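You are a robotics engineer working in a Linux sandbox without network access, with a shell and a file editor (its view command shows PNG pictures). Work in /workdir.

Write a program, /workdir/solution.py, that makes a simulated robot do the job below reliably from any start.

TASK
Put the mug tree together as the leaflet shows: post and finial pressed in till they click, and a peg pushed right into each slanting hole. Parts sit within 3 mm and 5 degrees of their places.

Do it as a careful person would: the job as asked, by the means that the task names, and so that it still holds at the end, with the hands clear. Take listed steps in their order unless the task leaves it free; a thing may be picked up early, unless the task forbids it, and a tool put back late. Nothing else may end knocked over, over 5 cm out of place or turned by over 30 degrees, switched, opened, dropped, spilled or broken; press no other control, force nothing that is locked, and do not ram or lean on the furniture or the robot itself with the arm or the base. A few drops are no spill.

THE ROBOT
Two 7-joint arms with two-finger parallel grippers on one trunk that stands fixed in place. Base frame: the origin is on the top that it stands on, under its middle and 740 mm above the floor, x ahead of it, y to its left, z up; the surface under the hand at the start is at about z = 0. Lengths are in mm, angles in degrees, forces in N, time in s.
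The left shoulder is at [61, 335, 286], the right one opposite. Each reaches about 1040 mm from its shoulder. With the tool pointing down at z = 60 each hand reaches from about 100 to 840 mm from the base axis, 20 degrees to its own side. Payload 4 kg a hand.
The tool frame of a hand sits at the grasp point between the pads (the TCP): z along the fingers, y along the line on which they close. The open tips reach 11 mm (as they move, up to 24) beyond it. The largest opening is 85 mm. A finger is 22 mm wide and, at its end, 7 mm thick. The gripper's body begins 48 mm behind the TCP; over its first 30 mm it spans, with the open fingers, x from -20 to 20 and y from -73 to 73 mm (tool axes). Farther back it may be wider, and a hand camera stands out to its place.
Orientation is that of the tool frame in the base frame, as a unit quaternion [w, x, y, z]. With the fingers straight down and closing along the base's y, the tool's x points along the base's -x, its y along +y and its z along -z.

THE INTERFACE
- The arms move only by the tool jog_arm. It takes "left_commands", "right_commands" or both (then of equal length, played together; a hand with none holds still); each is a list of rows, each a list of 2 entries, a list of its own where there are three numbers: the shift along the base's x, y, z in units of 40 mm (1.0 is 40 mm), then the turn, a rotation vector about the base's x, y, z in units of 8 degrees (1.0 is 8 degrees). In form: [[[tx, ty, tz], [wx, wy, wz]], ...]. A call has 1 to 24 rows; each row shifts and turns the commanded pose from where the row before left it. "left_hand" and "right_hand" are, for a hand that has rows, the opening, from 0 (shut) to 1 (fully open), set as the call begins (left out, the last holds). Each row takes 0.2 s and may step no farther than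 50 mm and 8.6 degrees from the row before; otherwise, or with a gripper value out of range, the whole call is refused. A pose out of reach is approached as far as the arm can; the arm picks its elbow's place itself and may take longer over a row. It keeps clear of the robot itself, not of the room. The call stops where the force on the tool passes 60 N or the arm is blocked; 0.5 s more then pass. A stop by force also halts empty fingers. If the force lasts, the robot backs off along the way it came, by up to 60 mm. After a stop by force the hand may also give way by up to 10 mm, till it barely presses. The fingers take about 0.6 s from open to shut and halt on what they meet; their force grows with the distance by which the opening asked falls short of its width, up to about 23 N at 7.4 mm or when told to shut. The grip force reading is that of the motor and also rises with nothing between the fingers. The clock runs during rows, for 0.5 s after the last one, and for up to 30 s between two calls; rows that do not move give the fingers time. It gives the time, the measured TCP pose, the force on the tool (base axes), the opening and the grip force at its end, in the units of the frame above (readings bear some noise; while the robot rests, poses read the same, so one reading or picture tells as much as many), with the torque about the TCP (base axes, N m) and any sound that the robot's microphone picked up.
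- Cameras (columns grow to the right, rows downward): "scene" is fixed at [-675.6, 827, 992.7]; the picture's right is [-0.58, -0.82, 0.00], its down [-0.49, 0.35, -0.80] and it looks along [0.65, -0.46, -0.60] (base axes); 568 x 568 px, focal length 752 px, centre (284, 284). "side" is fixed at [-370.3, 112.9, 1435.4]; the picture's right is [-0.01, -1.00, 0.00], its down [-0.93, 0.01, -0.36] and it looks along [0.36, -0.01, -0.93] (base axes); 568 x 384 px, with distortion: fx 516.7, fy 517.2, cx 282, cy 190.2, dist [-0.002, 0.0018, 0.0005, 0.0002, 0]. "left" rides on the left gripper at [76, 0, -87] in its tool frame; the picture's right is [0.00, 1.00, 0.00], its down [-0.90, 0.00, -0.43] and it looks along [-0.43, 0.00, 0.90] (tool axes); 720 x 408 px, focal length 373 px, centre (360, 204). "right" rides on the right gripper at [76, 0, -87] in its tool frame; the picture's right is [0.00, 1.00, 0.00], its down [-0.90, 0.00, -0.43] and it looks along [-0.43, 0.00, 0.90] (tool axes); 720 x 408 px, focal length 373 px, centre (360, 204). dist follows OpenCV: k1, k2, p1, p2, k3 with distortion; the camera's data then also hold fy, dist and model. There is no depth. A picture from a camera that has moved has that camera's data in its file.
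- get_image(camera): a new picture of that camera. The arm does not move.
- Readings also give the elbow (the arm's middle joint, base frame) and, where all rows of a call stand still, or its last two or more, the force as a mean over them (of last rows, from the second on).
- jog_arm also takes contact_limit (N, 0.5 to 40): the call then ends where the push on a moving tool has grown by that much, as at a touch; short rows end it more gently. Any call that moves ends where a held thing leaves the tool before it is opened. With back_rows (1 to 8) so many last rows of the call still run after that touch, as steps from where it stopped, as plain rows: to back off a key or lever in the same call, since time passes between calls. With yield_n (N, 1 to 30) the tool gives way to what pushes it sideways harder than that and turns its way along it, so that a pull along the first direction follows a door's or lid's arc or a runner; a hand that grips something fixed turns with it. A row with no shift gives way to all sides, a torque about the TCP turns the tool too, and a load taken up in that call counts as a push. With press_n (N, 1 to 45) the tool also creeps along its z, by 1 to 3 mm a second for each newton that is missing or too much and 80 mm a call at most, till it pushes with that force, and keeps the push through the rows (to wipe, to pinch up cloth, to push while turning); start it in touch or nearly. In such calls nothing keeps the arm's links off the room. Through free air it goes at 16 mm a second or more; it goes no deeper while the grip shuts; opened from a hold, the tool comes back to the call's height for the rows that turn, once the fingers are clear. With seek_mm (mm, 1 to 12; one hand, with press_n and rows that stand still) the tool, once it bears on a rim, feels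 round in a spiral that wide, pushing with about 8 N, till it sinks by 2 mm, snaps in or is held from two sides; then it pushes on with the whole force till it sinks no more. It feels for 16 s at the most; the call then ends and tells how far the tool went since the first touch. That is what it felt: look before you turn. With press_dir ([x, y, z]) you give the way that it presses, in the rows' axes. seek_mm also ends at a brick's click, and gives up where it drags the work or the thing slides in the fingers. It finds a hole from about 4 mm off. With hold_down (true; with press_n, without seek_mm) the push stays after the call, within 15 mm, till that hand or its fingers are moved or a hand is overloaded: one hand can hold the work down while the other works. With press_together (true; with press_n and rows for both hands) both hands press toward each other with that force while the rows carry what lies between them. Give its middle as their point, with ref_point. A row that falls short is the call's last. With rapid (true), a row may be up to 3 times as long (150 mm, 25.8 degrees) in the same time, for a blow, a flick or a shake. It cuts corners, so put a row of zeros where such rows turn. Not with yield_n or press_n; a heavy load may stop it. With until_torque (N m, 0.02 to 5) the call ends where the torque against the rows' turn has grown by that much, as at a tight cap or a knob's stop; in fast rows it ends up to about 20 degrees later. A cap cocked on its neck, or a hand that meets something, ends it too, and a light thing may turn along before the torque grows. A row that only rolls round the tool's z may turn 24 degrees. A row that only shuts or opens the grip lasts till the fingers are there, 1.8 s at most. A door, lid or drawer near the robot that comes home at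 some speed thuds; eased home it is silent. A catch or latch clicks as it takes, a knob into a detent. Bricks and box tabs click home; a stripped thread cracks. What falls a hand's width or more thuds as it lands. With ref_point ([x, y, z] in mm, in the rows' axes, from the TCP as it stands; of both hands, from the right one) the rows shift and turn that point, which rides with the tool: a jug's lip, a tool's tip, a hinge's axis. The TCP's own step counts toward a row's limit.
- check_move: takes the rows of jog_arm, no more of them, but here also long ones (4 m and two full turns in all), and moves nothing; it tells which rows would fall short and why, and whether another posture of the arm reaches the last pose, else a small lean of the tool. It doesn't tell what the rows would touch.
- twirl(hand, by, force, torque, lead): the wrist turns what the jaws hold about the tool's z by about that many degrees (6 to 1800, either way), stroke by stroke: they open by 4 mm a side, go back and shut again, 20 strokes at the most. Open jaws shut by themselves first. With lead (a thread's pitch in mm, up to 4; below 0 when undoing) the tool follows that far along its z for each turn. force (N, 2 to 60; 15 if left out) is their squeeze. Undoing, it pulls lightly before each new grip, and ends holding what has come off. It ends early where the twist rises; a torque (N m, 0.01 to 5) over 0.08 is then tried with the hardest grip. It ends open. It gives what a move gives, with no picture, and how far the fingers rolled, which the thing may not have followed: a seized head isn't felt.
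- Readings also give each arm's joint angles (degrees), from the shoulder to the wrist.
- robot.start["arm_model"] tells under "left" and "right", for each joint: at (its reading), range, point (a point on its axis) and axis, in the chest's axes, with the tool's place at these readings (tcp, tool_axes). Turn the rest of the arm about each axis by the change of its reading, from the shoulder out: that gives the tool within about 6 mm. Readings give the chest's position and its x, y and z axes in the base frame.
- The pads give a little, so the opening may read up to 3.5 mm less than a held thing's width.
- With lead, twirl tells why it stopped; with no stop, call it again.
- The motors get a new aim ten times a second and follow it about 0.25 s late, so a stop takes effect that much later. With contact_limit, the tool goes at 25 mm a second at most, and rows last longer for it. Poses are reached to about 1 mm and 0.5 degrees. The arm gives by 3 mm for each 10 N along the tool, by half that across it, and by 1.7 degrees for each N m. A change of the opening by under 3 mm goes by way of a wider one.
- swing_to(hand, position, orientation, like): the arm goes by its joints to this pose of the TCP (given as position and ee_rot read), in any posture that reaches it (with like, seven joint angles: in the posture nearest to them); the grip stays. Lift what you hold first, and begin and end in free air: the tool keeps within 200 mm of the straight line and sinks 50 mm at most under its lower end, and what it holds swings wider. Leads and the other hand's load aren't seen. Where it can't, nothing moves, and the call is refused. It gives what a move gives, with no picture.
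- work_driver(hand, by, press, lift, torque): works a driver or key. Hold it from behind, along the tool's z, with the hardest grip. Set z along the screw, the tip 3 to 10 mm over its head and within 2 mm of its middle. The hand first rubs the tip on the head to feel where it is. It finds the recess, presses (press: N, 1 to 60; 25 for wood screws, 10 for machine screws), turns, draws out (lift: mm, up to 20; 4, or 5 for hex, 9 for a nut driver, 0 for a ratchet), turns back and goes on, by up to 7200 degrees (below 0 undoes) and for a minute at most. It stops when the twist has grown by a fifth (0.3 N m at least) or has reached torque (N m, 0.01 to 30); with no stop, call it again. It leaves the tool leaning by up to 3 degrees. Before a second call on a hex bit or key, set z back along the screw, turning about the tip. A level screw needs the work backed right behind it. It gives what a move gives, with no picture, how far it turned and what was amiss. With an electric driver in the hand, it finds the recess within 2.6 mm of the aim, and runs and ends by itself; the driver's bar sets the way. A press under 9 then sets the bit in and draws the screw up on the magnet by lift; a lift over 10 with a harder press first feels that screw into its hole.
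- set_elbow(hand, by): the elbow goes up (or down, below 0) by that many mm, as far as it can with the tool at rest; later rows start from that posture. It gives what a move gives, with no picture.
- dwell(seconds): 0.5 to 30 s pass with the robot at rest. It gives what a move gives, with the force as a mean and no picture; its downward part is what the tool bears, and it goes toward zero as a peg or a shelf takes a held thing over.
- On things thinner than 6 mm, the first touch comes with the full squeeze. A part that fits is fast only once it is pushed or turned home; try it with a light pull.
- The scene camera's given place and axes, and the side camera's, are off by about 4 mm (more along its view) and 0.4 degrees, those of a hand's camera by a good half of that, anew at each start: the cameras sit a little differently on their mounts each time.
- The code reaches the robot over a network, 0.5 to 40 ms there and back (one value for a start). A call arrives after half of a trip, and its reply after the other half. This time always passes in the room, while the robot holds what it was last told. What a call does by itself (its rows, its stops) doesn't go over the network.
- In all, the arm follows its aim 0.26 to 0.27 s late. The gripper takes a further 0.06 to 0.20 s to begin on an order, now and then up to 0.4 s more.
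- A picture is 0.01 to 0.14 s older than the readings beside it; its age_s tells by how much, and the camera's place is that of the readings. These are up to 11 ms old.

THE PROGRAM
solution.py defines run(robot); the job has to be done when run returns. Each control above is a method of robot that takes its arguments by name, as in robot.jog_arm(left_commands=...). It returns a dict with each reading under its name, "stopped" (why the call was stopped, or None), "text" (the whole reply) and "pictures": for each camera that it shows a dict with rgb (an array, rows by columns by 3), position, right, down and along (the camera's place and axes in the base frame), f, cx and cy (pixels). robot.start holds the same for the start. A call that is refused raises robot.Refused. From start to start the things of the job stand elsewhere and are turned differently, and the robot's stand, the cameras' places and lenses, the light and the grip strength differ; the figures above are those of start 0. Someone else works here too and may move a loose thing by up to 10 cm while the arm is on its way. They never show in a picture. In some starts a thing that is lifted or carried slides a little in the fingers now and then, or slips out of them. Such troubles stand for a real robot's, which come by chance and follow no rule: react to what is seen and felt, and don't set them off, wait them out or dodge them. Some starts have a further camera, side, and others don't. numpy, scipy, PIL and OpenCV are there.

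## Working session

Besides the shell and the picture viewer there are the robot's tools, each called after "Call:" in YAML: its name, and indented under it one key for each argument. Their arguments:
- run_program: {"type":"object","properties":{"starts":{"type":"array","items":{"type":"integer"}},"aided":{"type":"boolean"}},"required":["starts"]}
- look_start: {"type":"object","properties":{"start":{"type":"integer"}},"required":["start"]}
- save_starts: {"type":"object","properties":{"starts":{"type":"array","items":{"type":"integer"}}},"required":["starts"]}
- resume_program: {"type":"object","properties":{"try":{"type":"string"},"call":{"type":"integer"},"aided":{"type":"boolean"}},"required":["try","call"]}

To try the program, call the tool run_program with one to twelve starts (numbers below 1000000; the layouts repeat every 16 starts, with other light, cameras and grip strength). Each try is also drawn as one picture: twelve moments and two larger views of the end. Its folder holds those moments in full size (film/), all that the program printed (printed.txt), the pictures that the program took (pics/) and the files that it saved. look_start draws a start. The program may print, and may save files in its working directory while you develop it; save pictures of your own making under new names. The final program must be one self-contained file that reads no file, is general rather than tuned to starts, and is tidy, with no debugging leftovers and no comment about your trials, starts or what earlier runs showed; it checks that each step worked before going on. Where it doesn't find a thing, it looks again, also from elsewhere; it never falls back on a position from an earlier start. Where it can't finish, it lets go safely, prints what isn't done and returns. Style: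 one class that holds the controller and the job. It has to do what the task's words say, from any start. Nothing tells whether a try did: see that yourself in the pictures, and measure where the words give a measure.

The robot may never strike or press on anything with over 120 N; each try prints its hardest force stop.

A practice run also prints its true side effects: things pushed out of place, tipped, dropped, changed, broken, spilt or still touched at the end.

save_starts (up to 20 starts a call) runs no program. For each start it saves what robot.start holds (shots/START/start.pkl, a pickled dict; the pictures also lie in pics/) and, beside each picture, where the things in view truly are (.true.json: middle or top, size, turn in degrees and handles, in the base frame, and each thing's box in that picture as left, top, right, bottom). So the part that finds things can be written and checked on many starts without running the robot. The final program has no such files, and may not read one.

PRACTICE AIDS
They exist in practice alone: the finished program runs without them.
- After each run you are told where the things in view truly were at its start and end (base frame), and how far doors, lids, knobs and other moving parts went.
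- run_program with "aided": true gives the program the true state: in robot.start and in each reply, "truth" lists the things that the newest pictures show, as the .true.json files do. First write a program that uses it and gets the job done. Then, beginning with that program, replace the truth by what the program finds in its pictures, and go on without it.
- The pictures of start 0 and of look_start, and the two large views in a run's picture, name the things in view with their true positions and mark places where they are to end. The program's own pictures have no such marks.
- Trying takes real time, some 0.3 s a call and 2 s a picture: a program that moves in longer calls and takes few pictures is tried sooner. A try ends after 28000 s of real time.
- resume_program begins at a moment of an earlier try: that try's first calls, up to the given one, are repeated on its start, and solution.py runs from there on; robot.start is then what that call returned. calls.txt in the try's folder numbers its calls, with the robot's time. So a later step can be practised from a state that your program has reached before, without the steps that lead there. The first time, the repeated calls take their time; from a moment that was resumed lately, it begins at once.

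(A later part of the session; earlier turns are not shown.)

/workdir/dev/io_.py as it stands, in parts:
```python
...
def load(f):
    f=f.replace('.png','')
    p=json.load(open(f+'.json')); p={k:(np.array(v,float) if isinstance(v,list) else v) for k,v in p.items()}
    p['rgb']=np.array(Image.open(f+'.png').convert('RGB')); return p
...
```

Call:
run_program:
  starts: [105,111,115,101,107,100,102,108]

```text
start 105: the program ran to its end; ended at 787 s after 471 calls; force stops 0; side effects: none; picture: runs/043_start105/film.png
truly, at the start (base frame, mm): mug tree foot middle [128.0, 35.0, 11.0], turned -91.0 degrees; maple peg middle [12.0, 218.0, 45.0], turned -86.0 degrees; maple peg middle [14.0, 164.0, 45.0], turned -92.0 degrees; maple peg middle [67.0, 220.0, 45.0], turned -83.0 degrees; maple peg middle [69.0, 166.0, 45.0], turned -94.0 degrees; maple peg middle [122.0, 222.0, 45.0], turned -102.0 degrees; maple peg middle [124.0, 168.0, 45.0], turned -89.0 degrees; mug tree post middle [274.0, 66.0, 21.0], turned 2.0 degrees; maple finial middle [-1.0, -151.0, 24.0], turned 111.0 degrees; leaflet middle [391.0, 107.0, 133.0], turned -90.0 degrees; leaflet middle [447.0, 570.0, 133.0], turned -90.0 degrees; purple pen blank middle [255.0, 720.0, 44.0], turned -90.0 degrees; post board middle [151.0, -132.0, 9.0], turned -82.0 degrees; yellow pen blank middle [255.0, 420.0, 40.0], turned -90.0 degrees; end bushing middle [207.0, 420.0, 27.0], turned -90.0 degrees; left peg board middle [183.0, 720.0, 20.0], turned -90.0 degrees
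truly, at the end (base frame, mm): mug tree foot middle [168.0, 33.0, 11.0], turned -70.0 degrees; maple peg middle [129.0, 17.0, 219.0], turned -27.0 degrees; maple peg middle [208.0, 49.0, 219.0], turned 108.0 degrees; maple peg middle [162.0, -9.0, 111.0], turned -23.0 degrees; maple peg middle [175.0, 76.0, 111.0], turned -147.0 degrees; maple peg middle [135.0, 59.0, 165.0], turned -37.0 degrees; maple peg middle [202.0, 7.0, 165.0], turned 51.0 degrees; mug tree post middle [168.0, 33.0, 126.0], turned 82.0 degrees; maple finial middle [168.0, 33.0, 260.0], turned 148.0 degrees; leaflet middle [447.0, 570.0, 133.0], turned -90.0 degrees; yellow pen blank middle [255.0, 420.0, 40.0], turned -90.0 degrees; end bushing middle [207.0, 420.0, 27.0], turned -90.0 degrees; purple pen blank middle [255.0, 720.0, 44.0], turned -90.0 degrees; black spacer middle [159.0, 420.0, 25.0], turned -90.0 degrees
The mug tree is put together.

start 111: the program ran to its end; ended at 782 s after 443 calls; force stops 0; side effects: none; picture: runs/043_start111/film.png
truly, at the start (base frame, mm): mug tree foot middle [205.0, -441.0, 11.0], turned -22.0 degrees; maple peg middle [148.0, -241.0, 45.0], turned -78.0 degrees; maple peg middle [159.0, -293.0, 45.0], turned -78.0 degrees; maple peg middle [202.0, -229.0, 45.0], turned -78.0 degrees; maple peg middle [213.0, -282.0, 45.0], turned -78.0 degrees; maple peg middle [255.0, -218.0, 45.0], turned -78.0 degrees; maple peg middle [267.0, -270.0, 45.0], turned -78.0 degrees; mug tree post middle [214.0, -722.0, 120.0], turned 105.0 degrees; maple finial middle [114.0, -778.0, 24.0], turned -180.0 degrees; leaflet middle [449.0, -496.0, 133.0], turned -80.0 degrees; leaflet middle [447.0, 70.0, 133.0], turned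 -90.0 degrees; yellow pen blank middle [255.0, -80.0, 40.0], turned -90.0 degrees
truly, at the end (base frame, mm): mug tree foot middle [206.0, -440.0, 11.0], turned 58.0 degrees; maple peg middle [233.0, -407.0, 165.0], turned -40.0 degrees; maple peg middle [191.0, -399.0, 219.0], turned -117.0 degrees; maple peg middle [177.0, -472.0, 165.0], turned -41.0 degrees; maple peg middle [220.0, -481.0, 220.0], turned 1.0 degrees; maple peg middle [248.0, -448.0, 111.0], turned 114.0 degrees; maple peg middle [163.0, -432.0, 111.0], turned 169.0 degrees; mug tree post middle [206.0, -440.0, 126.0], turned 169.0 degrees; maple finial middle [206.0, -440.0, 260.0], turned -145.0 degrees; leaflet middle [447.0, 70.0, 133.0], turned -90.0 degrees; yellow pen blank middle [255.0, -80.0, 40.0], turned -90.0 degrees; purple pen blank middle [255.0, 220.0, 44.0], turned -90.0 degrees; right peg board middle [183.0, -80.0, 20.0], turned -90.0 degrees; post board middle [128.0, -630.0, 9.0], turned -90.0 degrees
The mug tree is put together.

start 115: the program ran to its end; ended at 1112 s after 606 calls; force stops 0; side effects: none; picture: runs/043_start115/film.png
truly, at the start (base frame, mm): mug tree foot middle [202.0, 56.0, 11.0], turned 14.0 degrees; maple peg middle [179.0, 243.0, 45.0], turned -84.0 degrees; maple peg middle [184.0, 189.0, 45.0], turned -84.0 degrees; maple peg middle [234.0, 249.0, 45.0], turned -84.0 degrees; maple peg middle [239.0, 195.0, 45.0], turned -84.0 degrees; maple peg middle [288.0, 254.0, 45.0], turned -84.0 degrees; maple peg middle [294.0, 201.0, 45.0], turned -84.0 degrees; mug tree post middle [350.0, 47.0, 20.0], turned 175.0 degrees; maple finial middle [123.0, -179.0, 32.0], turned -68.0 degrees; leaflet middle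 [471.0, 118.0, 133.0], turned -96.0 degrees; leaflet middle [447.0, 570.0, 133.0], turned -90.0 degrees; post board middle [165.0, -163.0, 9.0], turned -68.0 degrees; yellow pen blank middle [255.0, 420.0, 40.0], turned -90.0 degrees; dowel board middle [236.0, 222.0, 9.0], turned -84.0 degrees; end bushing middle [207.0, 420.0, 27.0], turned -90.0 degrees; right peg board middle [183.0, 420.0, 20.0], turned -90.0 degrees
truly, at the end (base frame, mm): mug tree foot middle [205.0, 52.0, 11.0], turned 52.0 degrees; maple peg middle [169.0, 76.0, 219.0], turned -142.0 degrees; maple peg middle [241.0, 29.0, 220.0], turned 12.0 degrees; maple peg middle [202.0, 10.0, 165.0], turned -3.0 degrees; maple peg middle [208.0, 95.0, 165.0], turned -94.0 degrees; maple peg middle [167.0, 33.0, 111.0], turned -46.0 degrees; maple peg middle [243.0, 71.0, 111.0], turned 157.0 degrees; mug tree post middle [205.0, 52.0, 126.0], turned -153.0 degrees; maple finial middle [205.0, 52.0, 260.0], turned -57.0 degrees; leaflet middle [447.0, 570.0, 133.0], turned -90.0 degrees; yellow pen blank middle [255.0, 420.0, 40.0], turned -90.0 degrees; end bushing middle [207.0, 420.0, 27.0], turned -90.0 degrees; purple pen blank middle [255.0, 720.0, 44.0], turned -90.0 degrees
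Looking again, since stopped in row 6 (right hand): the force on the tool changed by as much as was asked; the commanded pose now lies on the row's line, as far along as the tool got.
Looking again, since no part for the post was within sight and reach.
Looking again, since stopped in row 6 (left hand): the force on the tool changed by as much as was asked; the commanded pose now lies on the row's line, as far along as the tool got.
Looking again, since no part for the post was within sight and reach.
The mug tree is put together.

start 101: the program ran to its end; ended at 649 s after 395 calls; force stops 0; side effects: none; picture: runs/043_start101/film.png
truly, at the start (base frame, mm): mug tree foot middle [245.0, 37.0, 11.0], turned 96.0 degrees; maple peg middle [-3.0, 163.0, 45.0], turned -81.0 degrees; maple peg middle [5.0, 109.0, 45.0], turned -81.0 degrees; maple peg middle [51.0, 171.0, 45.0], turned -81.0 degrees; maple peg middle [60.0, 118.0, 45.0], turned -81.0 degrees; maple peg middle [106.0, 179.0, 45.0], turned -81.0 degrees; maple peg middle [114.0, 126.0, 45.0], turned -81.0 degrees; mug tree post middle [159.0, 18.0, 20.0], turned 0.0 degrees; maple finial middle [194.0, -158.0, 32.0], turned -80.0 degrees; leaflet middle [447.0, 570.0, 133.0], turned -90.0 degrees; leaflet middle [457.0, 58.0, 133.0], turned -93.0 degrees; yellow pen blank middle [255.0, 420.0, 40.0], turned -90.0 degrees; post board middle [238.0, -149.0, 9.0], turned -80.0 degrees; end bushing middle [207.0, 420.0, 27.0], turned -90.0 degrees; right peg board middle [183.0, 420.0, 20.0], turned -90.0 degrees; purple pen blank middle [255.0, 720.0, 44.0], turned -90.0 degrees
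truly, at the end (base frame, mm): mug tree foot middle [244.0, 37.0, 11.0], turned 96.0 degrees; maple peg middle [214.0, 66.0, 219.0], turned 4.0 degrees; maple peg middle [275.0, 7.0, 219.0], turned 89.0 degrees; maple peg middle [255.0, 78.0, 165.0], turned -58.0 degrees; maple peg middle [234.0, -5.0, 166.0], turned -54.0 degrees; maple peg middle [203.0, 24.0, 111.0], turned -31.0 degrees; maple peg middle [285.0, 48.0, 111.0], turned 123.0 degrees; mug tree post middle [244.0, 37.0, 126.0], turned -164.0 degrees; maple finial middle [244.0, 37.0, 260.0], turned -78.0 degrees; leaflet middle [447.0, 570.0, 133.0], turned -90.0 degrees; yellow pen blank middle [255.0, 420.0, 40.0], turned -90.0 degrees; end bushing middle [207.0, 420.0, 27.0], turned -90.0 degrees; purple pen blank middle [255.0, 720.0, 44.0], turned -90.0 degrees; black spacer middle [159.0, 420.0, 25.0], turned -90.0 degrees
The mug tree is put together.

start 107: the program ran to its end; ended at 699 s after 437 calls; force stops 0; side effects: none; picture: runs/043_start107/film.png
truly, at the start (base frame, mm): mug tree foot middle [144.0, 45.0, 11.0], turned 95.0 degrees; maple peg middle [42.0, 227.0, 45.0], turned -83.0 degrees; maple peg middle [48.0, 174.0, 45.0], turned -83.0 degrees; maple peg middle [96.0, 234.0, 45.0], turned -83.0 degrees; maple peg middle [103.0, 180.0, 45.0], turned -83.0 degrees; maple peg middle [151.0, 240.0, 45.0], turned -83.0 degrees; maple peg middle [157.0, 186.0, 45.0], turned -83.0 degrees; mug tree post middle [278.0, -48.0, 120.0], turned 140.0 degrees; maple finial middle [59.0, -107.0, 32.0], turned -87.0 degrees; leaflet middle [472.0, 75.0, 133.0], turned -84.0 degrees; leaflet middle [447.0, 570.0, 133.0], turned -90.0 degrees; purple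 pen blank middle [255.0, 720.0, 44.0], turned -90.0 degrees; yellow pen blank middle [255.0, 420.0, 40.0], turned -90.0 degrees; dowel board middle [99.0, 207.0, 9.0], turned -83.0 degrees; post board middle [104.0, -104.0, 9.0], turned -87.0 degrees; end bushing middle [207.0, 420.0, 27.0], turned -90.0 degrees
truly, at the end (base frame, mm): mug tree foot middle [141.0, 44.0, 11.0], turned 95.0 degrees; maple peg middle [145.0, 2.0, 219.0], turned 93.0 degrees; maple peg middle [103.0, 62.0, 111.0], turned -98.0 degrees; maple peg middle [138.0, 87.0, 219.0], turned -132.0 degrees; maple peg middle [106.0, 20.0, 165.0], turned -56.0 degrees; maple peg middle [177.0, 68.0, 165.0], turned 141.0 degrees; maple peg middle [180.0, 26.0, 111.0], turned 65.0 degrees; mug tree post middle [141.0, 44.0, 126.0], turned 155.0 degrees; maple finial middle [141.0, 44.0, 260.0], turned -38.0 degrees; leaflet middle [447.0, 570.0, 133.0], turned -90.0 degrees; yellow pen blank middle [255.0, 420.0, 40.0], turned -90.0 degrees; end bushing middle [207.0, 420.0, 27.0], turned -90.0 degrees; purple pen blank middle [255.0, 720.0, 44.0], turned -90.0 degrees; black spacer middle [159.0, 420.0, 25.0], turned -90.0 degrees
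The mug tree is put together.

start 100: the program ran to its end; ended at 668 s after 424 calls; force stops 0; side effects: none; picture: runs/043_start100/film.png
truly, at the start (base frame, mm): mug tree foot middle [189.0, 7.0, 11.0], turned 172.0 degrees; maple peg middle [124.0, 214.0, 45.0], turned -101.0 degrees; maple peg middle [113.0, 161.0, 45.0], turned -101.0 degrees; maple peg middle [178.0, 203.0, 45.0], turned -101.0 degrees; maple peg middle [167.0, 150.0, 45.0], turned -101.0 degrees; maple peg middle [232.0, 192.0, 45.0], turned -101.0 degrees; maple peg middle [221.0, 139.0, 45.0], turned -101.0 degrees; mug tree post middle [264.0, -209.0, 120.0], turned 148.0 degrees; maple finial middle [68.0, -145.0, 32.0], turned -113.0 degrees; leaflet middle [447.0, 570.0, 133.0], turned -90.0 degrees; leaflet middle [470.0, 116.0, 133.0], turned -83.0 degrees; yellow pen blank middle [255.0, 420.0, 40.0], turned -90.0 degrees; end bushing middle [207.0, 420.0, 27.0], turned -90.0 degrees; knurled mandrel nut middle [198.0, 345.0, 8.0], turned -90.0 degrees; right peg board middle [183.0, 420.0, 20.0], turned -90.0 degrees; black spacer middle [159.0, 420.0, 25.0], turned -90.0 degrees
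truly, at the end (base frame, mm): mug tree foot middle [190.0, 9.0, 11.0], turned -167.0 degrees; maple peg middle [151.0, 27.0, 111.0], turned 24.0 degrees; maple peg middle [155.0, -15.0, 165.0], turned -56.0 degrees; maple peg middle [186.0, 51.0, 219.0], turned -158.0 degrees; maple peg middle [194.0, -34.0, 219.0], turned -174.0 degrees; maple peg middle [224.0, 34.0, 165.0], turned 126.0 degrees; maple peg middle [229.0, -9.0, 111.0], turned 66.0 degrees; mug tree post middle [190.0, 9.0, 126.0], turned 155.0 degrees; maple finial middle [190.0, 9.0, 260.0], turned -123.0 degrees; leaflet middle [447.0, 570.0, 133.0], turned -90.0 degrees; yellow pen blank middle [255.0, 420.0, 40.0], turned -90.0 degrees; end bushing middle [207.0, 420.0, 27.0], turned -90.0 degrees; black spacer middle [159.0, 420.0, 25.0], turned -90.0 degrees; right peg board middle [183.0, 420.0, 20.0], turned -90.0 degrees
The mug tree is put together.

start 102: the program ran to its end; ended at 698 s after 403 calls; force stops 0; side effects: none; picture: runs/043_start102/film.png
truly, at the start (base frame, mm): mug tree foot middle [162.0, 46.0, 11.0], turned -166.0 degrees; maple peg middle [158.0, 252.0, 45.0], turned -90.0 degrees; maple peg middle [158.0, 198.0, 45.0], turned -90.0 degrees; maple peg middle [213.0, 252.0, 45.0], turned -90.0 degrees; maple peg middle [213.0, 198.0, 45.0], turned -90.0 degrees; maple peg middle [268.0, 252.0, 45.0], turned -90.0 degrees; maple peg middle [268.0, 198.0, 45.0], turned -90.0 degrees; mug tree post middle [133.0, -224.0, 120.0], turned -23.0 degrees; maple finial middle [0.0, -238.0, 24.0], turned 141.0 degrees; leaflet middle [447.0, 570.0, 133.0], turned -90.0 degrees; leaflet middle [465.0, 43.0, 133.0], turned -86.0 degrees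; purple pen blank middle [255.0, 720.0, 44.0], turned -90.0 degrees; yellow pen blank middle [255.0, 420.0, 40.0], turned -90.0 degrees; end bushing middle [207.0, 420.0, 27.0], turned -90.0 degrees; left peg board middle [183.0, 720.0, 20.0], turned -90.0 degrees; dowel board middle [213.0, 225.0, 9.0], turned -90.0 degrees
truly, at the end (base frame, mm): mug tree foot middle [165.0, 43.0, 11.0], turned -165.0 degrees; maple peg middle [204.0, 59.0, 219.0], turned 156.0 degrees; maple peg middle [199.0, 17.0, 165.0], turned -145.0 degrees; maple peg middle [125.0, 26.0, 219.0], turned -50.0 degrees; maple peg middle [160.0, 0.0, 111.0], turned -8.0 degrees; maple peg middle [131.0, 69.0, 165.0], turned -85.0 degrees; maple peg middle [171.0, 85.0, 111.0], turned -50.0 degrees; mug tree post middle [165.0, 43.0, 126.0], turned -97.0 degrees; maple finial middle [165.0, 43.0, 260.0], turned 148.0 degrees; leaflet middle [447.0, 570.0, 133.0], turned -90.0 degrees; yellow pen blank middle [255.0, 420.0, 40.0], turned -90.0 degrees; end bushing middle [207.0, 420.0, 27.0], turned -90.0 degrees; purple pen blank middle [255.0, 720.0, 44.0], turned -90.0 degrees; black spacer middle [159.0, 420.0, 25.0], turned -90.0 degrees
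The mug tree is put together.

start 108: the program ran to its end; ended at 716 s after 418 calls; force stops 0; side effects: none; picture: runs/043_start108/film.png
truly, at the start (base frame, mm): mug tree foot middle [206.0, 32.0, 11.0], turned -108.0 degrees; maple peg middle [169.0, 222.0, 45.0], turned -82.0 degrees; maple peg middle [176.0, 169.0, 45.0], turned -82.0 degrees; maple peg middle [223.0, 230.0, 45.0], turned -82.0 degrees; maple peg middle [231.0, 176.0, 45.0], turned -82.0 degrees; maple peg middle [277.0, 238.0, 45.0], turned -82.0 degrees; maple peg middle [285.0, 184.0, 45.0], turned -82.0 degrees; mug tree post middle [256.0, -152.0, 120.0], turned -147.0 degrees; maple finial middle [26.0, -145.0, 32.0], turned -97.0 degrees; leaflet middle [495.0, 57.0, 133.0], turned -94.0 degrees; leaflet middle [447.0, 570.0, 133.0], turned -90.0 degrees; yellow pen blank middle [255.0, 420.0, 40.0], turned -90.0 degrees; end bushing middle [207.0, 420.0, 27.0], turned -90.0 degrees; dowel board middle [227.0, 203.0, 9.0], turned -82.0 degrees; knurled mandrel nut middle [198.0, 345.0, 8.0], turned -90.0 degrees; right peg board middle [183.0, 420.0, 20.0], turned -90.0 degrees
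truly, at the end (base frame, mm): mug tree foot middle [207.0, 29.0, 11.0], turned -128.0 degrees; maple peg middle [171.0, 52.0, 219.0], turned -140.0 degrees; maple peg middle [243.0, 6.0, 219.0], turned -80.0 degrees; maple peg middle [205.0, -14.0, 165.0], turned 135.0 degrees; maple peg middle [209.0, 72.0, 165.0], turned -94.0 degrees; maple peg middle [169.0, 9.0, 111.0], turned -62.0 degrees; maple peg middle [245.0, 48.0, 111.0], turned -153.0 degrees; mug tree post middle [207.0, 29.0, 126.0], turned -153.0 degrees; maple finial middle [207.0, 29.0, 260.0], turned -84.0 degrees; yellow pen blank middle [255.0, 420.0, 40.0], turned -90.0 degrees; leaflet middle [447.0, 570.0, 133.0], turned -90.0 degrees; end bushing middle [207.0, 420.0, 27.0], turned -90.0 degrees; black spacer middle [159.0, 420.0, 25.0], turned -90.0 degrees; right peg board middle [183.0, 420.0, 20.0], turned -90.0 degrees; purple pen blank middle [255.0, 720.0, 44.0], turned -90.0 degrees
The mug tree is put together.
```

```bash
cd /workdir; cat dev/sum.py; python3 dev/sum.py 043 | cut -c1-220; cat /tmp/plan_a.txt | cut -c1-330
```

```text
import sys,re,glob
for r in sorted(glob.glob(f'/workdir/runs/{sys.argv[1]}_start*')):
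    L=open(r+'/log.txt').read().split('\n'); print('==',r.split('/')[-1], 'carry',sum(l.startswith('> carry_out') for l in L),'offer',sum(l.startswith('> offer') for l in L),'draw',sum(l.startswith('> draw_out') for l in L),'survey',sum(l.startswith('> survey') for l in L),'inspect',sum(l.startswith('> inspect') for l in L), [l[l.find(']')+1:][:36] for l in L if l.startswith('END')])
    last={}; cur=''
    for i,l in enumerate(L):
        if l.startswith('> '): cur=l
        if l.startswith('FAILED') or l.startswith('Traceback'): print('  ',i,l[:150],'|',cur)
        if l.startswith('  judge'):
            m=re.match(r'  judge (.*?) (OK |BAD)(.*)',l); last[m[1]]=m[2]+m[3]
            if m[2]=='BAD' and len(sys.argv)>2: print('  ',i,l[8:130],'|',cur[:20])
    print('   final:',' | '.join(v[:3].strip()+' '+' '.join(re.findall(r'sag (\S+) aside (\S+)',v)[0])+' '+'/'.join((re.findall(r'tilt (\S+) roll (\S+)',v) or [()])[0]) for k,v in last.items() if 'peg' in k))
== 043_start100 carry 8 offer 9 draw 1 survey 1 inspect 4 [' 637.6281099319458 34.475759607 []']
   final: OK 3.31 -0.17  | OK 3.35 +0.26  | OK 3.37 -0.98  | OK 3.68 +0.62  | OK 3.36 +0.05  | OK 3.47 -0.45 
== 043_start101 carry 8 offer 8 draw 0 survey 1 inspect 3 [' 608.3238234519958 32.250853595 []']
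   final: OK 3.67 +0.12  | OK 3.32 -0.40  | OK 3.24 +0.13  | OK 3.93 +0.06  | OK 3.55 +0.03  | OK 3.23 -0.58 
== 043_start102 carry 8 offer 8 draw 0 survey 1 inspect 3 [' 624.4250648021698 39.266246433 []']
   final: OK 3.47 +0.04  | OK 3.41 -0.78  | OK 3.51 +0.42  | OK 3.40 -0.41  | OK 3.22 -0.24  | OK 3.66 -0.32 
== 043_start105 carry 9 offer 8 draw 0 survey 1 inspect 5 [' 708.9924082756042 46.308501494 []']
   final: OK 3.45 +0.24  | OK 3.63 +0.30  | OK 3.72 -0.27  | OK 3.53 -0.09  | OK 3.37 -0.24  | OK 3.74 -0.29 
== 043_start107 carry 9 offer 9 draw 1 survey 1 inspect 4 [' 648.5208470821381 38.774008967 []']
   final: OK 3.37 -0.39  | OK 3.38 -0.01  | OK 3.41 +0.87  | OK 3.50 +0.11  | OK 3.23 -0.71  | OK 3.51 -0.05 
== 043_start108 carry 8 offer 8 draw 0 survey 1 inspect 4 [' 633.5371384620667 39.87200913 []']
   final: OK 3.40 -0.01  | OK 3.27 -0.22  | OK 3.60 +0.30  | OK 3.35 +0.49  | OK 3.43 +0.32  | OK 3.35 -0.78 
== 043_start111 carry 9 offer 8 draw 0 survey 1 inspect 5 [' 701.4429376125336 36.800981042 []']
   final: OK 3.71 +0.29  | OK 3.29 -1.07  | OK 3.54 -0.85  | OK 3.33 +0.39  | OK 3.56 -0.33  | OK 3.55 +0.10 
== 043_start115 carry 13 offer 8 draw 0 survey 5 inspect 4 [' 986.447096824646 66.706434642 []']
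   50 FAILED fetch stopped in row 6 (right hand): the force on the tool changed by as much as was asked; the commanded pose now lies on the row's line, as f | > fetch post call 40 t=82.4
   100 FAILED shove stopped in row 6 (left hand): the force on the tool changed by as much as was asked; the commanded pose now lies on the row's line, as fa | > shove post 0 call 85 t=179.5
   101 FAILED fetch no part for the post was within sight and reach | > shove post 0 call 85 t=179.5
   149 FAILED fetch stopped in row 6 (left hand): the force on the tool changed by as much as was asked; the commanded pose now lies on the row's line, as fa | > fetch post call 125 t=259.5
   195 FAILED fetch no part for the post was within sight and reach | > shove post 0 call 165 t=336.8
   final: OK 3.42 -0.58  | OK 3.49 -0.36  | OK 3.55 +1.00  | OK 3.60 +0.58  | OK 3.29 +0.48  | OK 3.56 -1.01 
   0 L 0 tree [175.  17.] OK   swings 154 turns 1 cpu 20 route 4s [(91, 33), (1, 0), (0, 0)] watch 24 2.9  ['turn 1 [-0. -0.]'] 75/82 61/75 68/85 57/79 77/87 50/85 64/71 64/72 50/82 48/89 48/89
   1 L 1 tree [238.  19.] OK   swings 158 turns 1 cpu 22 route 3s [(85, 24), (3, 0), (0, 0)] watch 13 2.6  ['turn 1 [-0.  0.]'] 75/70 48/87 63/87 54/81 84/81 89/86 87/79 56/89 49/57 67/87
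   2 L 2 tree [172.  40.] OK   swings 159 turns 1 cpu 23 route 4s [(88, 21), (0, 0), (0, 0)] watch 53 2.2  ['turn 1 [0. 0.]'] 60/70 77/88 53/74 62/86 87/79 89/86 87/72 81/72 49/70 76/75
   3 L 3 tree [203.  57.] OK   swings 166 turns 0 cpu 22 route 6s [(76, 35), (2, 1), (1, 0)] watch 42 2.3   75/70 53/87 81/83 61/84 67/87 79/89 49/89 43/82 63/89
   4 L 4 tree [188.   8.] OK   swings 167 turns 1 cpu 27 route 5s [(94, 40), (2, 1), (0, 0)] watch 56 2.7  ['turn 1 [0. 0.]'] 60/70 61/77 49/88 67/87 45/89 49/88 70/78 43/70 64/88 38/80 38/80 38/80
   5 L 5 tree [246.  37.] OK   swings 156 turns 1 cpu 25 route 7s [(81, 78), (3, 0), (0, 0)] watch 41 2.5  ['turn 1 [-0. -0.]'] 45/70 60/77 49/88 81/84 87/90 57/90 43/81 43/82 61/84
   6 L 6 tree [162.  45.] OK   swings 137 turns 1 cpu 18 route 3s [(78, 26), (0, 2), (0, 0)] watch 29 3.0  ['turn 1 [ 0. -0.]'] 60/70 51/65 65/84 85/88 48/87 72/80 65/89 71/78 51/57
   7 L 7 tree [223.  22.] OK   swings 146 turns 0 cpu 18 route 2s [(83, 10), (0, 0), (0, 0)] watch 39 2.6   75/70 80/85 78/87 66/89 71/82 47/88 58/83 82/76 41/82 71/82
   8 L 8 tree [161.  31.] OK   swings 132 turns 1 cpu 14 route 2s [(78, 15), (0, 0), (0, 0)] watch 35 2.7  ['turn 1 [-0.  0.]'] 60/70 54/75 46/78 56/76 85/83 88/85 86/73 58/85 51/57
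   9 L 9 tree [128.  35.] OK   swings 162 turns 1 cpu 25 route 9s [(84, 49), (2, 12), (2, 1)] watch 51 2.7  ['turn 1 [40.  0.]', 'noroute left take the upper peg 1 1s'] 90/57 62/73 46/85 65/89 49/86 65/74 84/75 37/82 47/89 47/89
  10 L10 tree [254.  19.] OK   swings 109 turns 0 cpu 17 route 2s [(68, 13), (1, 0), (0, 0)] watch 37 2.5   75/70 48/86 59/75 47/88 56/82 53/74 72/79 40/82
  11 L11 tree [143.  45.] OK   swings 158 turns 1 cpu 25 route 6s [(79, 43), (2, 3), (1, 0)] watch 15 2.7  ['turn 1 [40.  0.]'] 90/70 86/79 76/79 78/86 56/88 49/86 84/84 88/79 54/66 53/57
  12 L12 tree [205.  32.] OK   swings 149 turns 0 cpu 20 route 3s [(75, 43), (4, 2), (0, 0)] watch 22 3.7   60/70 39/62 66/86 54/76 49/86 89/84 54/76 39/82 62/85
  13 L13 tree [171.  27.] OK   swings 142 turns 1 cpu 20 route 3s [(88, 21), (0, 0), (0, 0)] watch 34 2.3  ['turn 1 [0. 0.]'] 60/70 87/84 75/84 55/77 64/89 48/86 87/84 84/74 38/82 74/84
  14 L14 tree [159.  13.] OK   swings 121 turns 1 cpu 16 route 2s [(74, 17), (0, 1), (0, 0)] watch 49 2.3  ['turn 1 [0. 0.]'] 60/70 90/87 58/81 67/87 82/73 84/81 80/79 47/70
  15 L15 tree [ 204. -442.] OK   swings 147 turns 1 cpu 20 route 2s [(86, 7), (1, 0), (0, 0)] watch 0 4.9 ['Looking again, since the left arm finds no way to watch from the side.'] ['turn 1 [ 20. -35.]', 'NOWAY left watch from the side middle peg 2 0'] 60/70 42/87 43/79 56/83 28/54 45/66 61/56 37/70
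  16 L 0 tree [175.  -3.] OK   swings 132 turns 1 cpu 17 route 3s [(84, 25), (2, 1), (0, 0)] watch 109 2.4  ['turn 1 [0. 0.]'] 45/82 50/90 58/78 60/83 75/89 83/86 50/71 69/80 82/80 69/80 45/70
  17 L 1 tree [263.   9.] OK   swings 135 turns 1 cpu 16 route 2s [(81, 5), (1, 0), (0, 0)] watch 56 2.9  ['turn 1 [ 0. -0.]'] 75/70 89/86 86/90 62/85 67/87 42/63 71/81 61/86 39/77 41/82
  18 L 2 tree [197.  45.] OK   swings 146 turns 1 cpu 18 route 2s [(86, 7), (2, 0), (0, 0)] watch 85 2.8  ['turn 1 [-0. -0.]'] 60/70 58/80 70/83 87/90 69/84 68/84 77/81 54/81 48/57 67/90
  19 L 3 tree [223.  22.] OK   swings 144 turns 1 cpu 19 route 6s [(68, 36), (2, 12), (4, 0)] watch 33 2.7  ['turn 1 [-0. -0.]'] 75/70 58/80 48/80 64/90 81/84 54/88 64/69 42/82
  20 L 4 tree [178.  18.] OK   swings 148 turns 1 cpu 21 route 5s [(82, 41), (2, 0), (0, 0)] watch 41 2.1  ['turn 1 [-0. -0.]'] 90/70 59/78 50/90 74/90 82/83 52/80 59/88 45/82 40/82
Traceback (most recent call last):
  File "/workdir/dev/plan.py", line 113, in <module>
    for seed in range(*map(int,sys.argv[1:])): trial(seed)
                                               ~~~~~^^^^^^
  File "/workdir/dev/plan.py", line 106, in trial
    print(f"{seed:4d} L{lay:2d} tree {s.true_tree[:2,3].round()} {'OK  ' if len(s.done)==8 else 'FAIL'} swings {R.nswing} turns {getattr(s,'turns',0)} cpu {time.process_time()-t:.0f} route {s.rtime:.0f}s {[(s.rt[e,True],s.rt[e,False]) for e in range(3)]} watch {s.worst.get('watch from')} {s.wcost:.1f}",txt[:-1][:4] or '',s.event
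                                                                                                                                                                                                                                                                                                  ^^^^^^^
AttributeError: 'Sim' object has no attribute 'wcost'. Did you mean: 'worst'?
```

View /workdir/runs/043_start115/film.png

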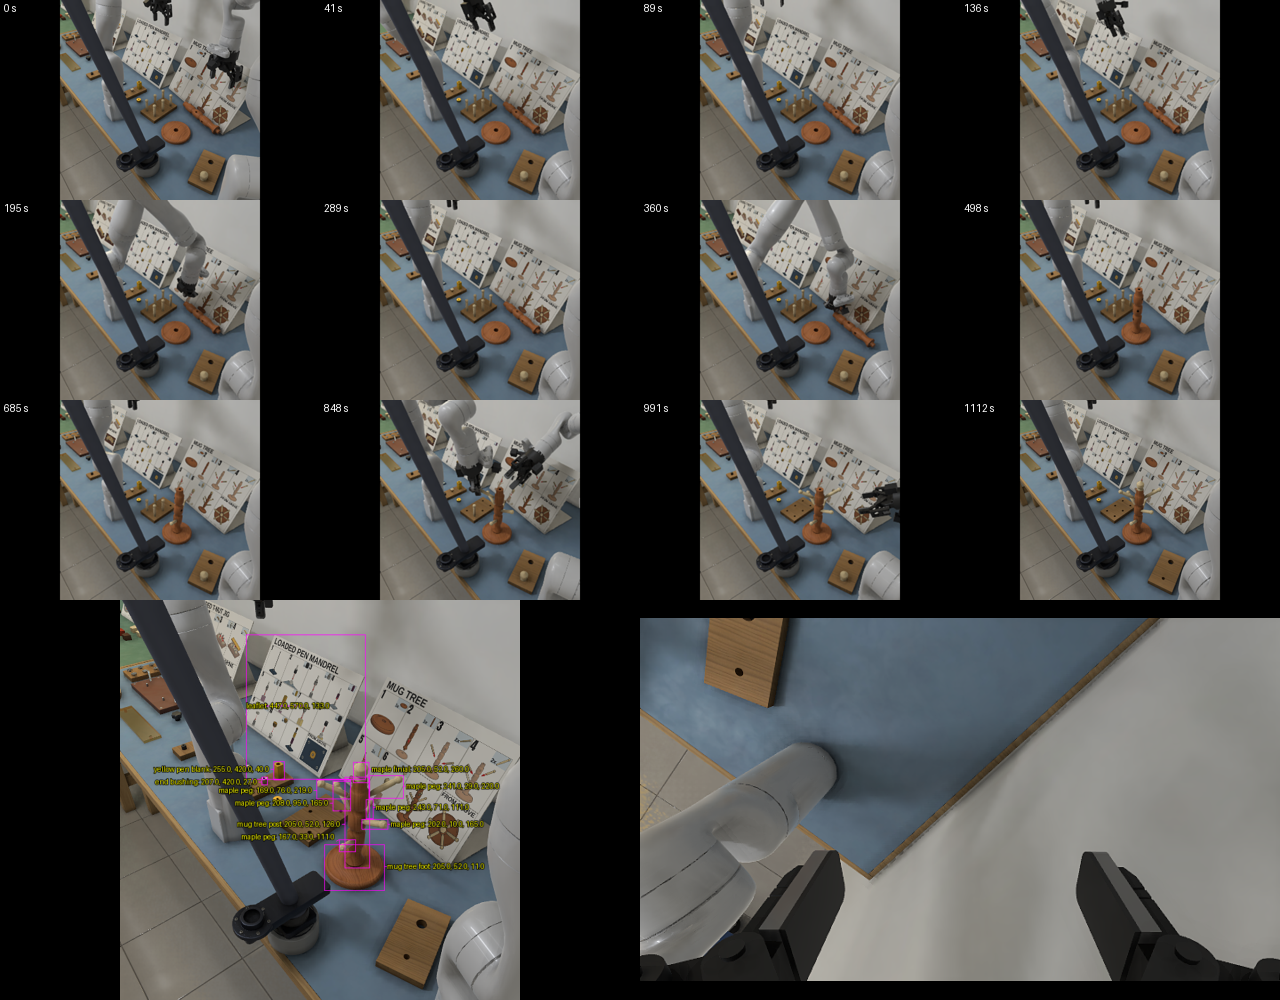

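```bash
cd /workdir; grep -v ' swing ' runs/043_start115/log.txt | sed -n 1,135p | grep -v 'best .* look over\|stand aside' | cut -c1-260
```

```text
    1 jog_a l t=1.0 [431.3, 453.8, 399.7] F [0.3, 0.2, 0.4] o 85.3 q [-1, 10, 22, 78, -4, 92, -157]  
    2 jog_a r t=2.3 [377.5, -5.0, 400.4] F [0.6, 0.3, 0.1] o 85.2 q [42, 20, -5, 65, 2, 95, 133]  
> survey call 2 t=2.3
  fit1 [6, 10, 14] foot [202.5  57.3  -0.1] el 90.0 az -115.3 yaw 0.0 share 0.95/801 d [-2.53  2.31 -0.06  0.03 -0.02  0.  ] None
  cand post [(1.39, [339.0, -71.0, 23.0], -0.0), (1.38, [339.0, -71.0, 24.0], -0.0), (0.82, [357.0, 169.0, 23.0], -0.0), (0.73, [355.0, 170.0, 32.0], -0.0)]
  cand peg [(1.18, [294.0, 202.0, -0.0], 1.0), (1.15, [289.0, 256.0, 0.0], 1.0), (1.13, [239.0, 196.0, -0.0], 1.0), (1.1, [233.0, 250.0, 0.0], 1.0), (1.09, [179.0, 245.0, 0.0], 1.0), (1.07, [185.0, 190.0, 0.0], 1.0), (0.5, [128.0, -173.0, 1.0], 1.0), (0.45, [1
  cand finial [(1.26, [123.0, -179.0, 9.0], 1.0), (1.23, [123.0, -179.0, 5.0], 1.0), (0.83, [112.0, -204.0, 26.0], 0.2), (0.82, [136.0, -152.0, 42.0], -0.1), (0.75, [112.0, -206.0, 22.0], 0.1), (0.68, [130.0, -161.0, 30.0], -0.2)]
< survey cpu 6.5
> carry_out post call 40 t=82.4
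> fetch post call 40 t=82.4
    41 jog_a r right_hand=0.55 t=88.6 [319.9, -424.9, 429.8] F [0.3, 0.7, 0.2] o 47.1 q [-14, -5, 6, 89, 1, 96, 64]  
  best right take the post [5.34 5.47 5.78] 8 8
  fit2 [45] post [339.3 -72.1  22.4] el -0.6 az 84.9 yaw -8.1 share 0.63/217 d [-0.23 -1.02 -0.16  0.29 -0.03  0.08] None
    46 jog_a r right_hand=0.55 t=96.9 [341.1, 92.0, 79.7] F [-0.8, 0.2, 0.2] o 47.1 q [67, 55, -1, 68, 19, 79, 8]  
    47 jog_a r contact_limit=8.00 t=99.8 [347.9, 71.7, 37.7] F [-1.0, 0.2, 0.7] o 47.1 q [66, 57, 0, 74, 20, 72, 6]  ["stopped in row 6 (right hand): the force on the tool changed by as much as was asked; the commanded pose now lies on the row's line, as far a
    48 jog_a r right_hand=0.55 t=100.5 [348.1, 71.4, 38.0] F [-1.4, 0.3, 0.7] o 47.1 q [66, 57, 0, 74, 20, 72, 6]  
    49 jog_a r t=102.0 [339.5, 94.5, 86.2] F [-0.5, 0.4, -0.2] o 47.1 q [67, 55, -1, 68, 19, 80, 8]  
FAILED fetch stopped in row 6 (right hand): the force on the tool changed by as much as was asked; the commanded pose now lies on the row's line, as far along as the tool got
< carry_out cpu 0.7
    53 jog_a r right_hand=1.00 t=110.5 [319.4, -422.8, 429.6] F [0.4, -0.6, -0.1] o 85.2 q [-17, -5, 3, 89, 0, 96, 20]  
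> survey call 53 t=110.5
  fit3 [56, 60, 63] foot [202.5  57.2  -0.3] el 90.0 az 67.0 yaw 0.0 share 0.97/643 d [-2.54 -2.82 -0.25 -0.01  0.    0.  ] None
  cand post [(1.4, [343.0, -71.0, 22.0], -0.0), (1.35, [343.0, -71.0, 23.0], -0.0), (0.84, [362.0, 168.0, 26.0], -0.0), (0.68, [360.0, 167.0, 27.0], 0.1)]
  cand peg [(1.15, [294.0, 202.0, -0.0], 1.0), (1.13, [239.0, 196.0, -0.0], 1.0), (1.11, [289.0, 256.0, 0.0], 1.0), (1.1, [185.0, 191.0, 0.0], 1.0), (1.09, [179.0, 245.0, 0.0], 1.0), (1.08, [234.0, 250.0, 0.0], 1.0)]
  cand finial [(1.35, [124.0, -180.0, 9.0], 1.0), (1.28, [123.0, -181.0, 7.0], 1.0), (0.87, [135.0, -153.0, 35.0], 0.1), (0.85, [110.0, -204.0, 32.0], 0.1), (0.71, [113.0, -208.0, 25.0], 0.1), (0.69, [132.0, -159.0, 28.0], 0.1)]
< survey cpu 4.4
> carry_out post call 85 t=179.5
> fetch post call 85 t=179.5
> shove post 0 call 85 t=179.5
    86 jog_a l left_hand=0.00 t=184.3 [239.9, 537.2, 429.9] F [0.3, -0.2, 0.2] o 0.0 q [29, -16, 57, 90, 14, 99, 29]  
  best left push the post 0 [-1.7  -1.6  -1.46] 19 424
    89 jog_a l contact_limit=6.00 t=193.1 [361.6, 173.7, 49.1] F [-0.2, 1.0, -0.7] o 0.0 q [77, 40, 39, 127, 0, 23, -43]  ["stopped in row 6 (left hand): the force on the tool changed by as much as was asked; the commanded pose now lies on the row's line, as f
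    90 jog_a l left_hand=0.00 t=193.8 [360.9, 173.0, 49.1] F [1.1, 1.1, 0.7] o 0.0 q [77, 40, 39, 127, 0, 23, -43]  
    91 jog_a l t=195.3 [347.6, 154.7, 98.8] F [1.4, 0.0, 0.6] o 0.0 q [84, 33, 44, 124, 3, 34, -46]  
FAILED shove stopped in row 6 (left hand): the force on the tool changed by as much as was asked; the commanded pose now lies on the row's line, as far along as the tool got
FAILED fetch no part for the post was within sight and reach
< carry_out cpu 0.6
    92 jog_a l left_hand=0.24 t=196.2 [347.6, 154.7, 98.6] F [-0.4, 0.1, 0.5] o 19.9 q [84, 33, 44, 124, 3, 34, -46]  
    95 jog_a l left_hand=1.00 t=202.3 [320.1, 537.3, 430.0] F [0.2, 0.4, 0.1] o 85.4 q [39, 10, 94, 83, -10, 98, -36]  
> survey call 95 t=202.3
  fit4 [99, 102, 106] foot [202.6  57.2  -0. ] el 90.0 az -127.6 yaw 0.0 share 0.95/645 d [-2.43  2.22 -0.03  0.01 -0.01 -0.  ] None
  cand post [(1.4, [341.0, -72.0, 23.0], -0.0), (1.37, [341.0, -72.0, 23.0], -0.0), (0.85, [361.0, 168.0, 23.0], -0.0), (0.7, [362.0, 167.0, 28.0], 0.0)]
  cand peg [(1.11, [288.0, 255.0, 1.0], 1.0), (1.11, [294.0, 202.0, 0.0], 1.0), (1.09, [179.0, 244.0, 0.0], 1.0), (1.08, [239.0, 196.0, 0.0], 1.0), (1.08, [233.0, 250.0, 0.0], 1.0), (1.02, [185.0, 191.0, 1.0], 1.0), (0.48, [128.0, -172.0, -0.0], 1.0)]
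  cand finial [(1.32, [124.0, -179.0, 9.0], 1.0), (1.27, [123.0, -181.0, 6.0], 1.0), (0.81, [141.0, -155.0, 38.0], -0.0), (0.75, [109.0, -204.0, 27.0], 0.1), (0.67, [105.0, -201.0, 28.0], -0.1), (0.53, [137.0, -164.0, 27.0], -0.1)]
< survey cpu 5.1
> carry_out post call 125 t=259.5
> fetch post call 125 t=259.5
    126 jog_a l left_hand=0.55 t=265.8 [320.3, 537.1, 430.1] F [0.7, -1.5, -0.1] o 47.1 q [-36, 3, 3, 81, 0, 96, 39]  
  best left take the post [6.09 7.84 7.95] 15 15
  fit5 [130] post [340.3 -71.6  21.7] el -0.3 az 84.4 yaw 171.3 share 0.76/268 d [-0.64  0.   -0.11  0.43 -0.04 -0.17] None
    131 jog_a l left_hand=0.55 t=275.6 [349.1, 90.9, 84.3] F [0.6, 1.0, 0.0] o 47.1 q [-12, 36, -45, 133, 19, 6, 55]  
    132 jog_a l contact_limit=8.00 t=278.5 [351.7, 69.2, 41.5] F [-0.2, -0.2, 0.8] o 47.1 q [1, 41, -33, 133, 19, -3, 54]  ["stopped in row 6 (left hand): the force on the tool changed by as much as was asked; the commanded pose now lies on the row's line, as 
    133 jog_a l left_hand=0.55 t=279.2 [351.6, 69.1, 41.6] F [-0.2, 0.3, 0.4] o 47.1 q [0, 41, -33, 133, 19, -3, 54]  
    134 jog_a l t=280.8 [348.6, 92.4, 91.3] F [0.7, 0.0, 0.1] o 47.1 q [-13, 35, -46, 133, 19, 7, 54]  
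FAILED fetch stopped in row 6 (left hand): the force on the tool changed by as much as was asked; the commanded pose now lies on the row's line, as far along as the tool got
< carry_out cpu 1.0
    137 jog_a l left_hand=1.00 t=289.9 [319.8, 537.5, 430.3] F [1.0, -0.2, 0.2] o 85.3 q [-43, 3, -5, 81, 0, 96, 39]  
> survey call 137 t=289.9
  fit6 [140, 143, 146] foot [202.4  57.3  -0.1] el 90.0 az -112.5 yaw 0.0 share 0.95/642 d [-2.57  2.26 -0.14  0.02 -0.01  0.  ] None
  cand post [(1.4, [341.0, -72.0, 22.0], -0.0), (1.35, [341.0, -72.0, 22.0], -0.0), (0.87, [362.0, 169.0, 20.0], 0.0), (0.7, [359.0, 166.0, 30.0], -0.0)]
  cand peg [(1.11, [240.0, 196.0, -0.0], 1.0), (1.1, [295.0, 201.0, -0.0], 1.0), (1.06, [289.0, 255.0, 0.0], 1.0), (1.04, [180.0, 245.0, 0.0], 1.0), (1.01, [185.0, 191.0, -0.0], 1.0), (0.99, [234.0, 250.0, 0.0], 1.0), (0.46, [129.0, -175.0, -0.0], 1.0)]
  cand finial [(1.35, [124.0, -178.0, 8.0], 1.0), (1.34, [124.0, -178.0, 6.0], 1.0), (0.73, [152.0, -170.0, 42.0], -0.1), (0.69, [96.0, -181.0, 17.0], 0.4), (0.62, [107.0, -203.0, 30.0], -0.1), (0.55, [134.0, -159.0, 29.0], 0.0)]
< survey cpu 4.6
> carry_out post call 165 t=336.8
> fetch post call 165 t=336.8
> shove post 0 call 165 t=336.8
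    166 jog_a l left_hand=0.00 t=341.8 [320.2, 537.3, 430.5] F [0.0, -0.2, 0.1] o 0.0 q [65, -13, 88, 83, 13, 97, -110]  
  best left push the post 0 [-1.42   inf   inf] 1 421
    170 jog_a l contact_limit=6.00 t=355.4 [375.0, 177.8, 40.5] F [-0.5, 0.4, -0.1] o 0.0 q [45, 33, 7, 131, 46, 17, 28]  
    171 jog_a l contact_limit=6.00 t=359.6 [357.6, 87.0, 39.9] F [-0.2, 0.2, 0.5] o 0.0 q [52, 36, 0, 121, 38, 27, 24]  
    172 jog_a l left_hand=0.00 t=360.4 [357.9, 87.1, 40.1] F [-0.9, 0.2, 0.0] o 0.0 q [52, 36, 0, 121, 38, 27, 24]  
    173 jog_a l t=361.9 [342.0, 78.4, 92.8] F [0.8, 0.6, 0.5] o 0.0 q [51, 29, -5, 119, 33, 37, 28]  
FAILED fetch no part for the post was within sight and reach
< carry_out cpu 0.5
    174 jog_a l left_hand=0.24 t=363.0 [342.1, 78.3, 92.9] F [0.6, 0.0, -0.4] o 20.1 q [51, 29, -5, 119, 33, 37, 28]  
    177 jog_a l left_hand=1.00 t=370.4 [319.8, 537.3, 429.4] F [-0.3, 0.3, -0.8] o 84.9 q [-27, 2, 12, 82, 0, 96, 40]  
> survey call 177 t=370.4
```

```bash
cd /workdir/dev; SRC=/tmp/snap timeout 500 python3 plan.py v 21 2>&1 | grep -v 'look over\|stand aside' | cut -c1-200 | head -40; ls ../runs/043_start115 | head -80; ls ../runs/043_start115/pics | head -30
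```

```text
> post
  best left take the post [6.76 6.78 7.15] 8 8
  best left put in the post [inf inf inf] 0 12
  !! NOWAY left put in the post post 0
  best left lay the part down [2.8  3.07  inf] 2 1200
Looking again, since the left arm finds no way to put in the post.
> post
  best left take the post [6.75 6.84 7.15] 8 8
  best left put in the post [inf inf inf] 0 12
  !! NOWAY left put in the post post 0
  best left lay the part down [2.25 2.44 2.47] 3 1200
Looking again, since the left arm finds no way to put in the post.
> post
  best right take the post [ 6.82  6.97 15.8 ] 8 8
  best right put in the post [inf inf inf] 0 12
  !! NOWAY right put in the post post 0
  best right lay the part down [2.74 2.87 3.11] 3 1200
Looking again, since the right arm finds no way to put in the post.
> post
  best right take the post [ 6.69  6.84 15.93] 8 8
  best right put in the post [inf inf inf] 0 12
  !! NOWAY right put in the post post 0
  best right lay the part down [1.71 1.93 2.43] 6 1200
Looking again, since the right arm finds no way to put in the post.
> post
  best right take the post [ 6.75  6.9  15.87] 8 8
  best right put in the post [inf inf inf] 0 12
  !! NOWAY right put in the post post 0
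  best right lay the part down [2.25 2.31 2.5 ] 9 1200
Looking again, since the right arm finds no way to put in the post.
> post
  best left take the post [6.74 6.76 7.51] 8 8
  best left put in the post [inf inf inf] 0 12
  !! NOWAY left put in the post post 0
  best left lay the part down [2.17 5.    inf] 2 1200
Looking again, since the left arm finds no way to put in the post.
> post
  best left take the post [6.71 6.71 7.15] 8 8
  best left put in the post [inf inf inf] 0 12
  !! NOWAY left put in the post post 0
calls.txt
ck125.gz
ck165.gz
ck207.gz
ck253.gz
ck313.gz
ck353.gz
ck391.gz
ck40.gz
ck431.gz
ck469.gz
ck506.gz
ck550.gz
ck85.gz
film
film.png
fit002.jpg
fit005.jpg
fit008.jpg
fit009.jpg
fit010.jpg
fit011.jpg
fit012.jpg
fit013.jpg
fit014.jpg
fit015.jpg
fit016.jpg
fit017.jpg
fit018.jpg
fit019.jpg
fit020.jpg
fit021.jpg
fit022.jpg
fit023.jpg
fit024.jpg
fit025.jpg
fit026.jpg
fit027.jpg
fit028.jpg
fit029.jpg
fit030.jpg
fit031.jpg
fit032.jpg
fit033.jpg
fit034.jpg
fit035.jpg
fit036.jpg
fit037.jpg
fit038.jpg
fit039.jpg
fit040.jpg
fit041.jpg
fit042.jpg
fit043.jpg
fit044.jpg
fit045.jpg
fit046.jpg
fit047.jpg
fit048.jpg
fit049.jpg
fit050.jpg
fit051.jpg
fit052.jpg
fit053.jpg
fit054.jpg
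fit055.jpg
fit056.jpg
fit057.jpg
fit058.jpg
fit059.jpg
fit060.jpg
fit061.jpg
fit062.jpg
fit063.jpg
fit064.jpg
fit065.jpg
fit066.jpg
fit067.jpg
fit068.jpg
fit069.jpg
000_left.json
000_left.png
000_right.json
000_right.png
000_scene.json
000_scene.png
000_side.json
000_side.png
008_left.json
008_left.png
013_right.json
013_right.png
018_left.json
018_left.png
022_left.json
022_left.png
025_left.json
025_left.png
029_left.json
029_left.png
034_right.json
034_right.png
040_right.json
040_right.png
045_right.json
045_right.png
048_right.json
048_right.png
058_right.json
058_right.png
```

```bash
cd /workdir; python3 - <<'E'
import cv2,numpy as np
r='runs/043_start115/'
a=cv2.imread(r+'fit002.jpg'); b=cv2.imread(r+'fit005.jpg'); c=cv2.imread(r+'pics/018_left.png'); d=cv2.imread(r+'pics/034_right.png')
cv2.imwrite('v/a.jpg',np.vstack([np.hstack([a,b]),np.hstack([c,d])]))
E
ls shots | head -30; cat shots/3/pics/*left.true.json 2>/dev/null | python3 -c "
import json,sys
for t in json.load(sys.stdin):
    if 'leaf' in t['name']: print(t)"; ls shots/3 shots/3/*
```

```text
0
1
10
11
12
13
14
15
2
3
4
5
6
7
8
9
shots/3/start.pkl

shots/3:
pics
start.pkl

shots/3/pics:
000_left.json
000_left.png
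000_left.true.json
000_right.json
000_right.png
000_right.true.json
000_scene.json
000_scene.png
000_scene.true.json
000_side.json
000_side.png
000_side.true.jsonTraceback (most recent call last):
  File "<string>", line 4, in <module>
    if 'leaf' in t['name']: print(t)
                 ~^^^^^^^^
TypeError: string indices must be integers, not 'str'
```

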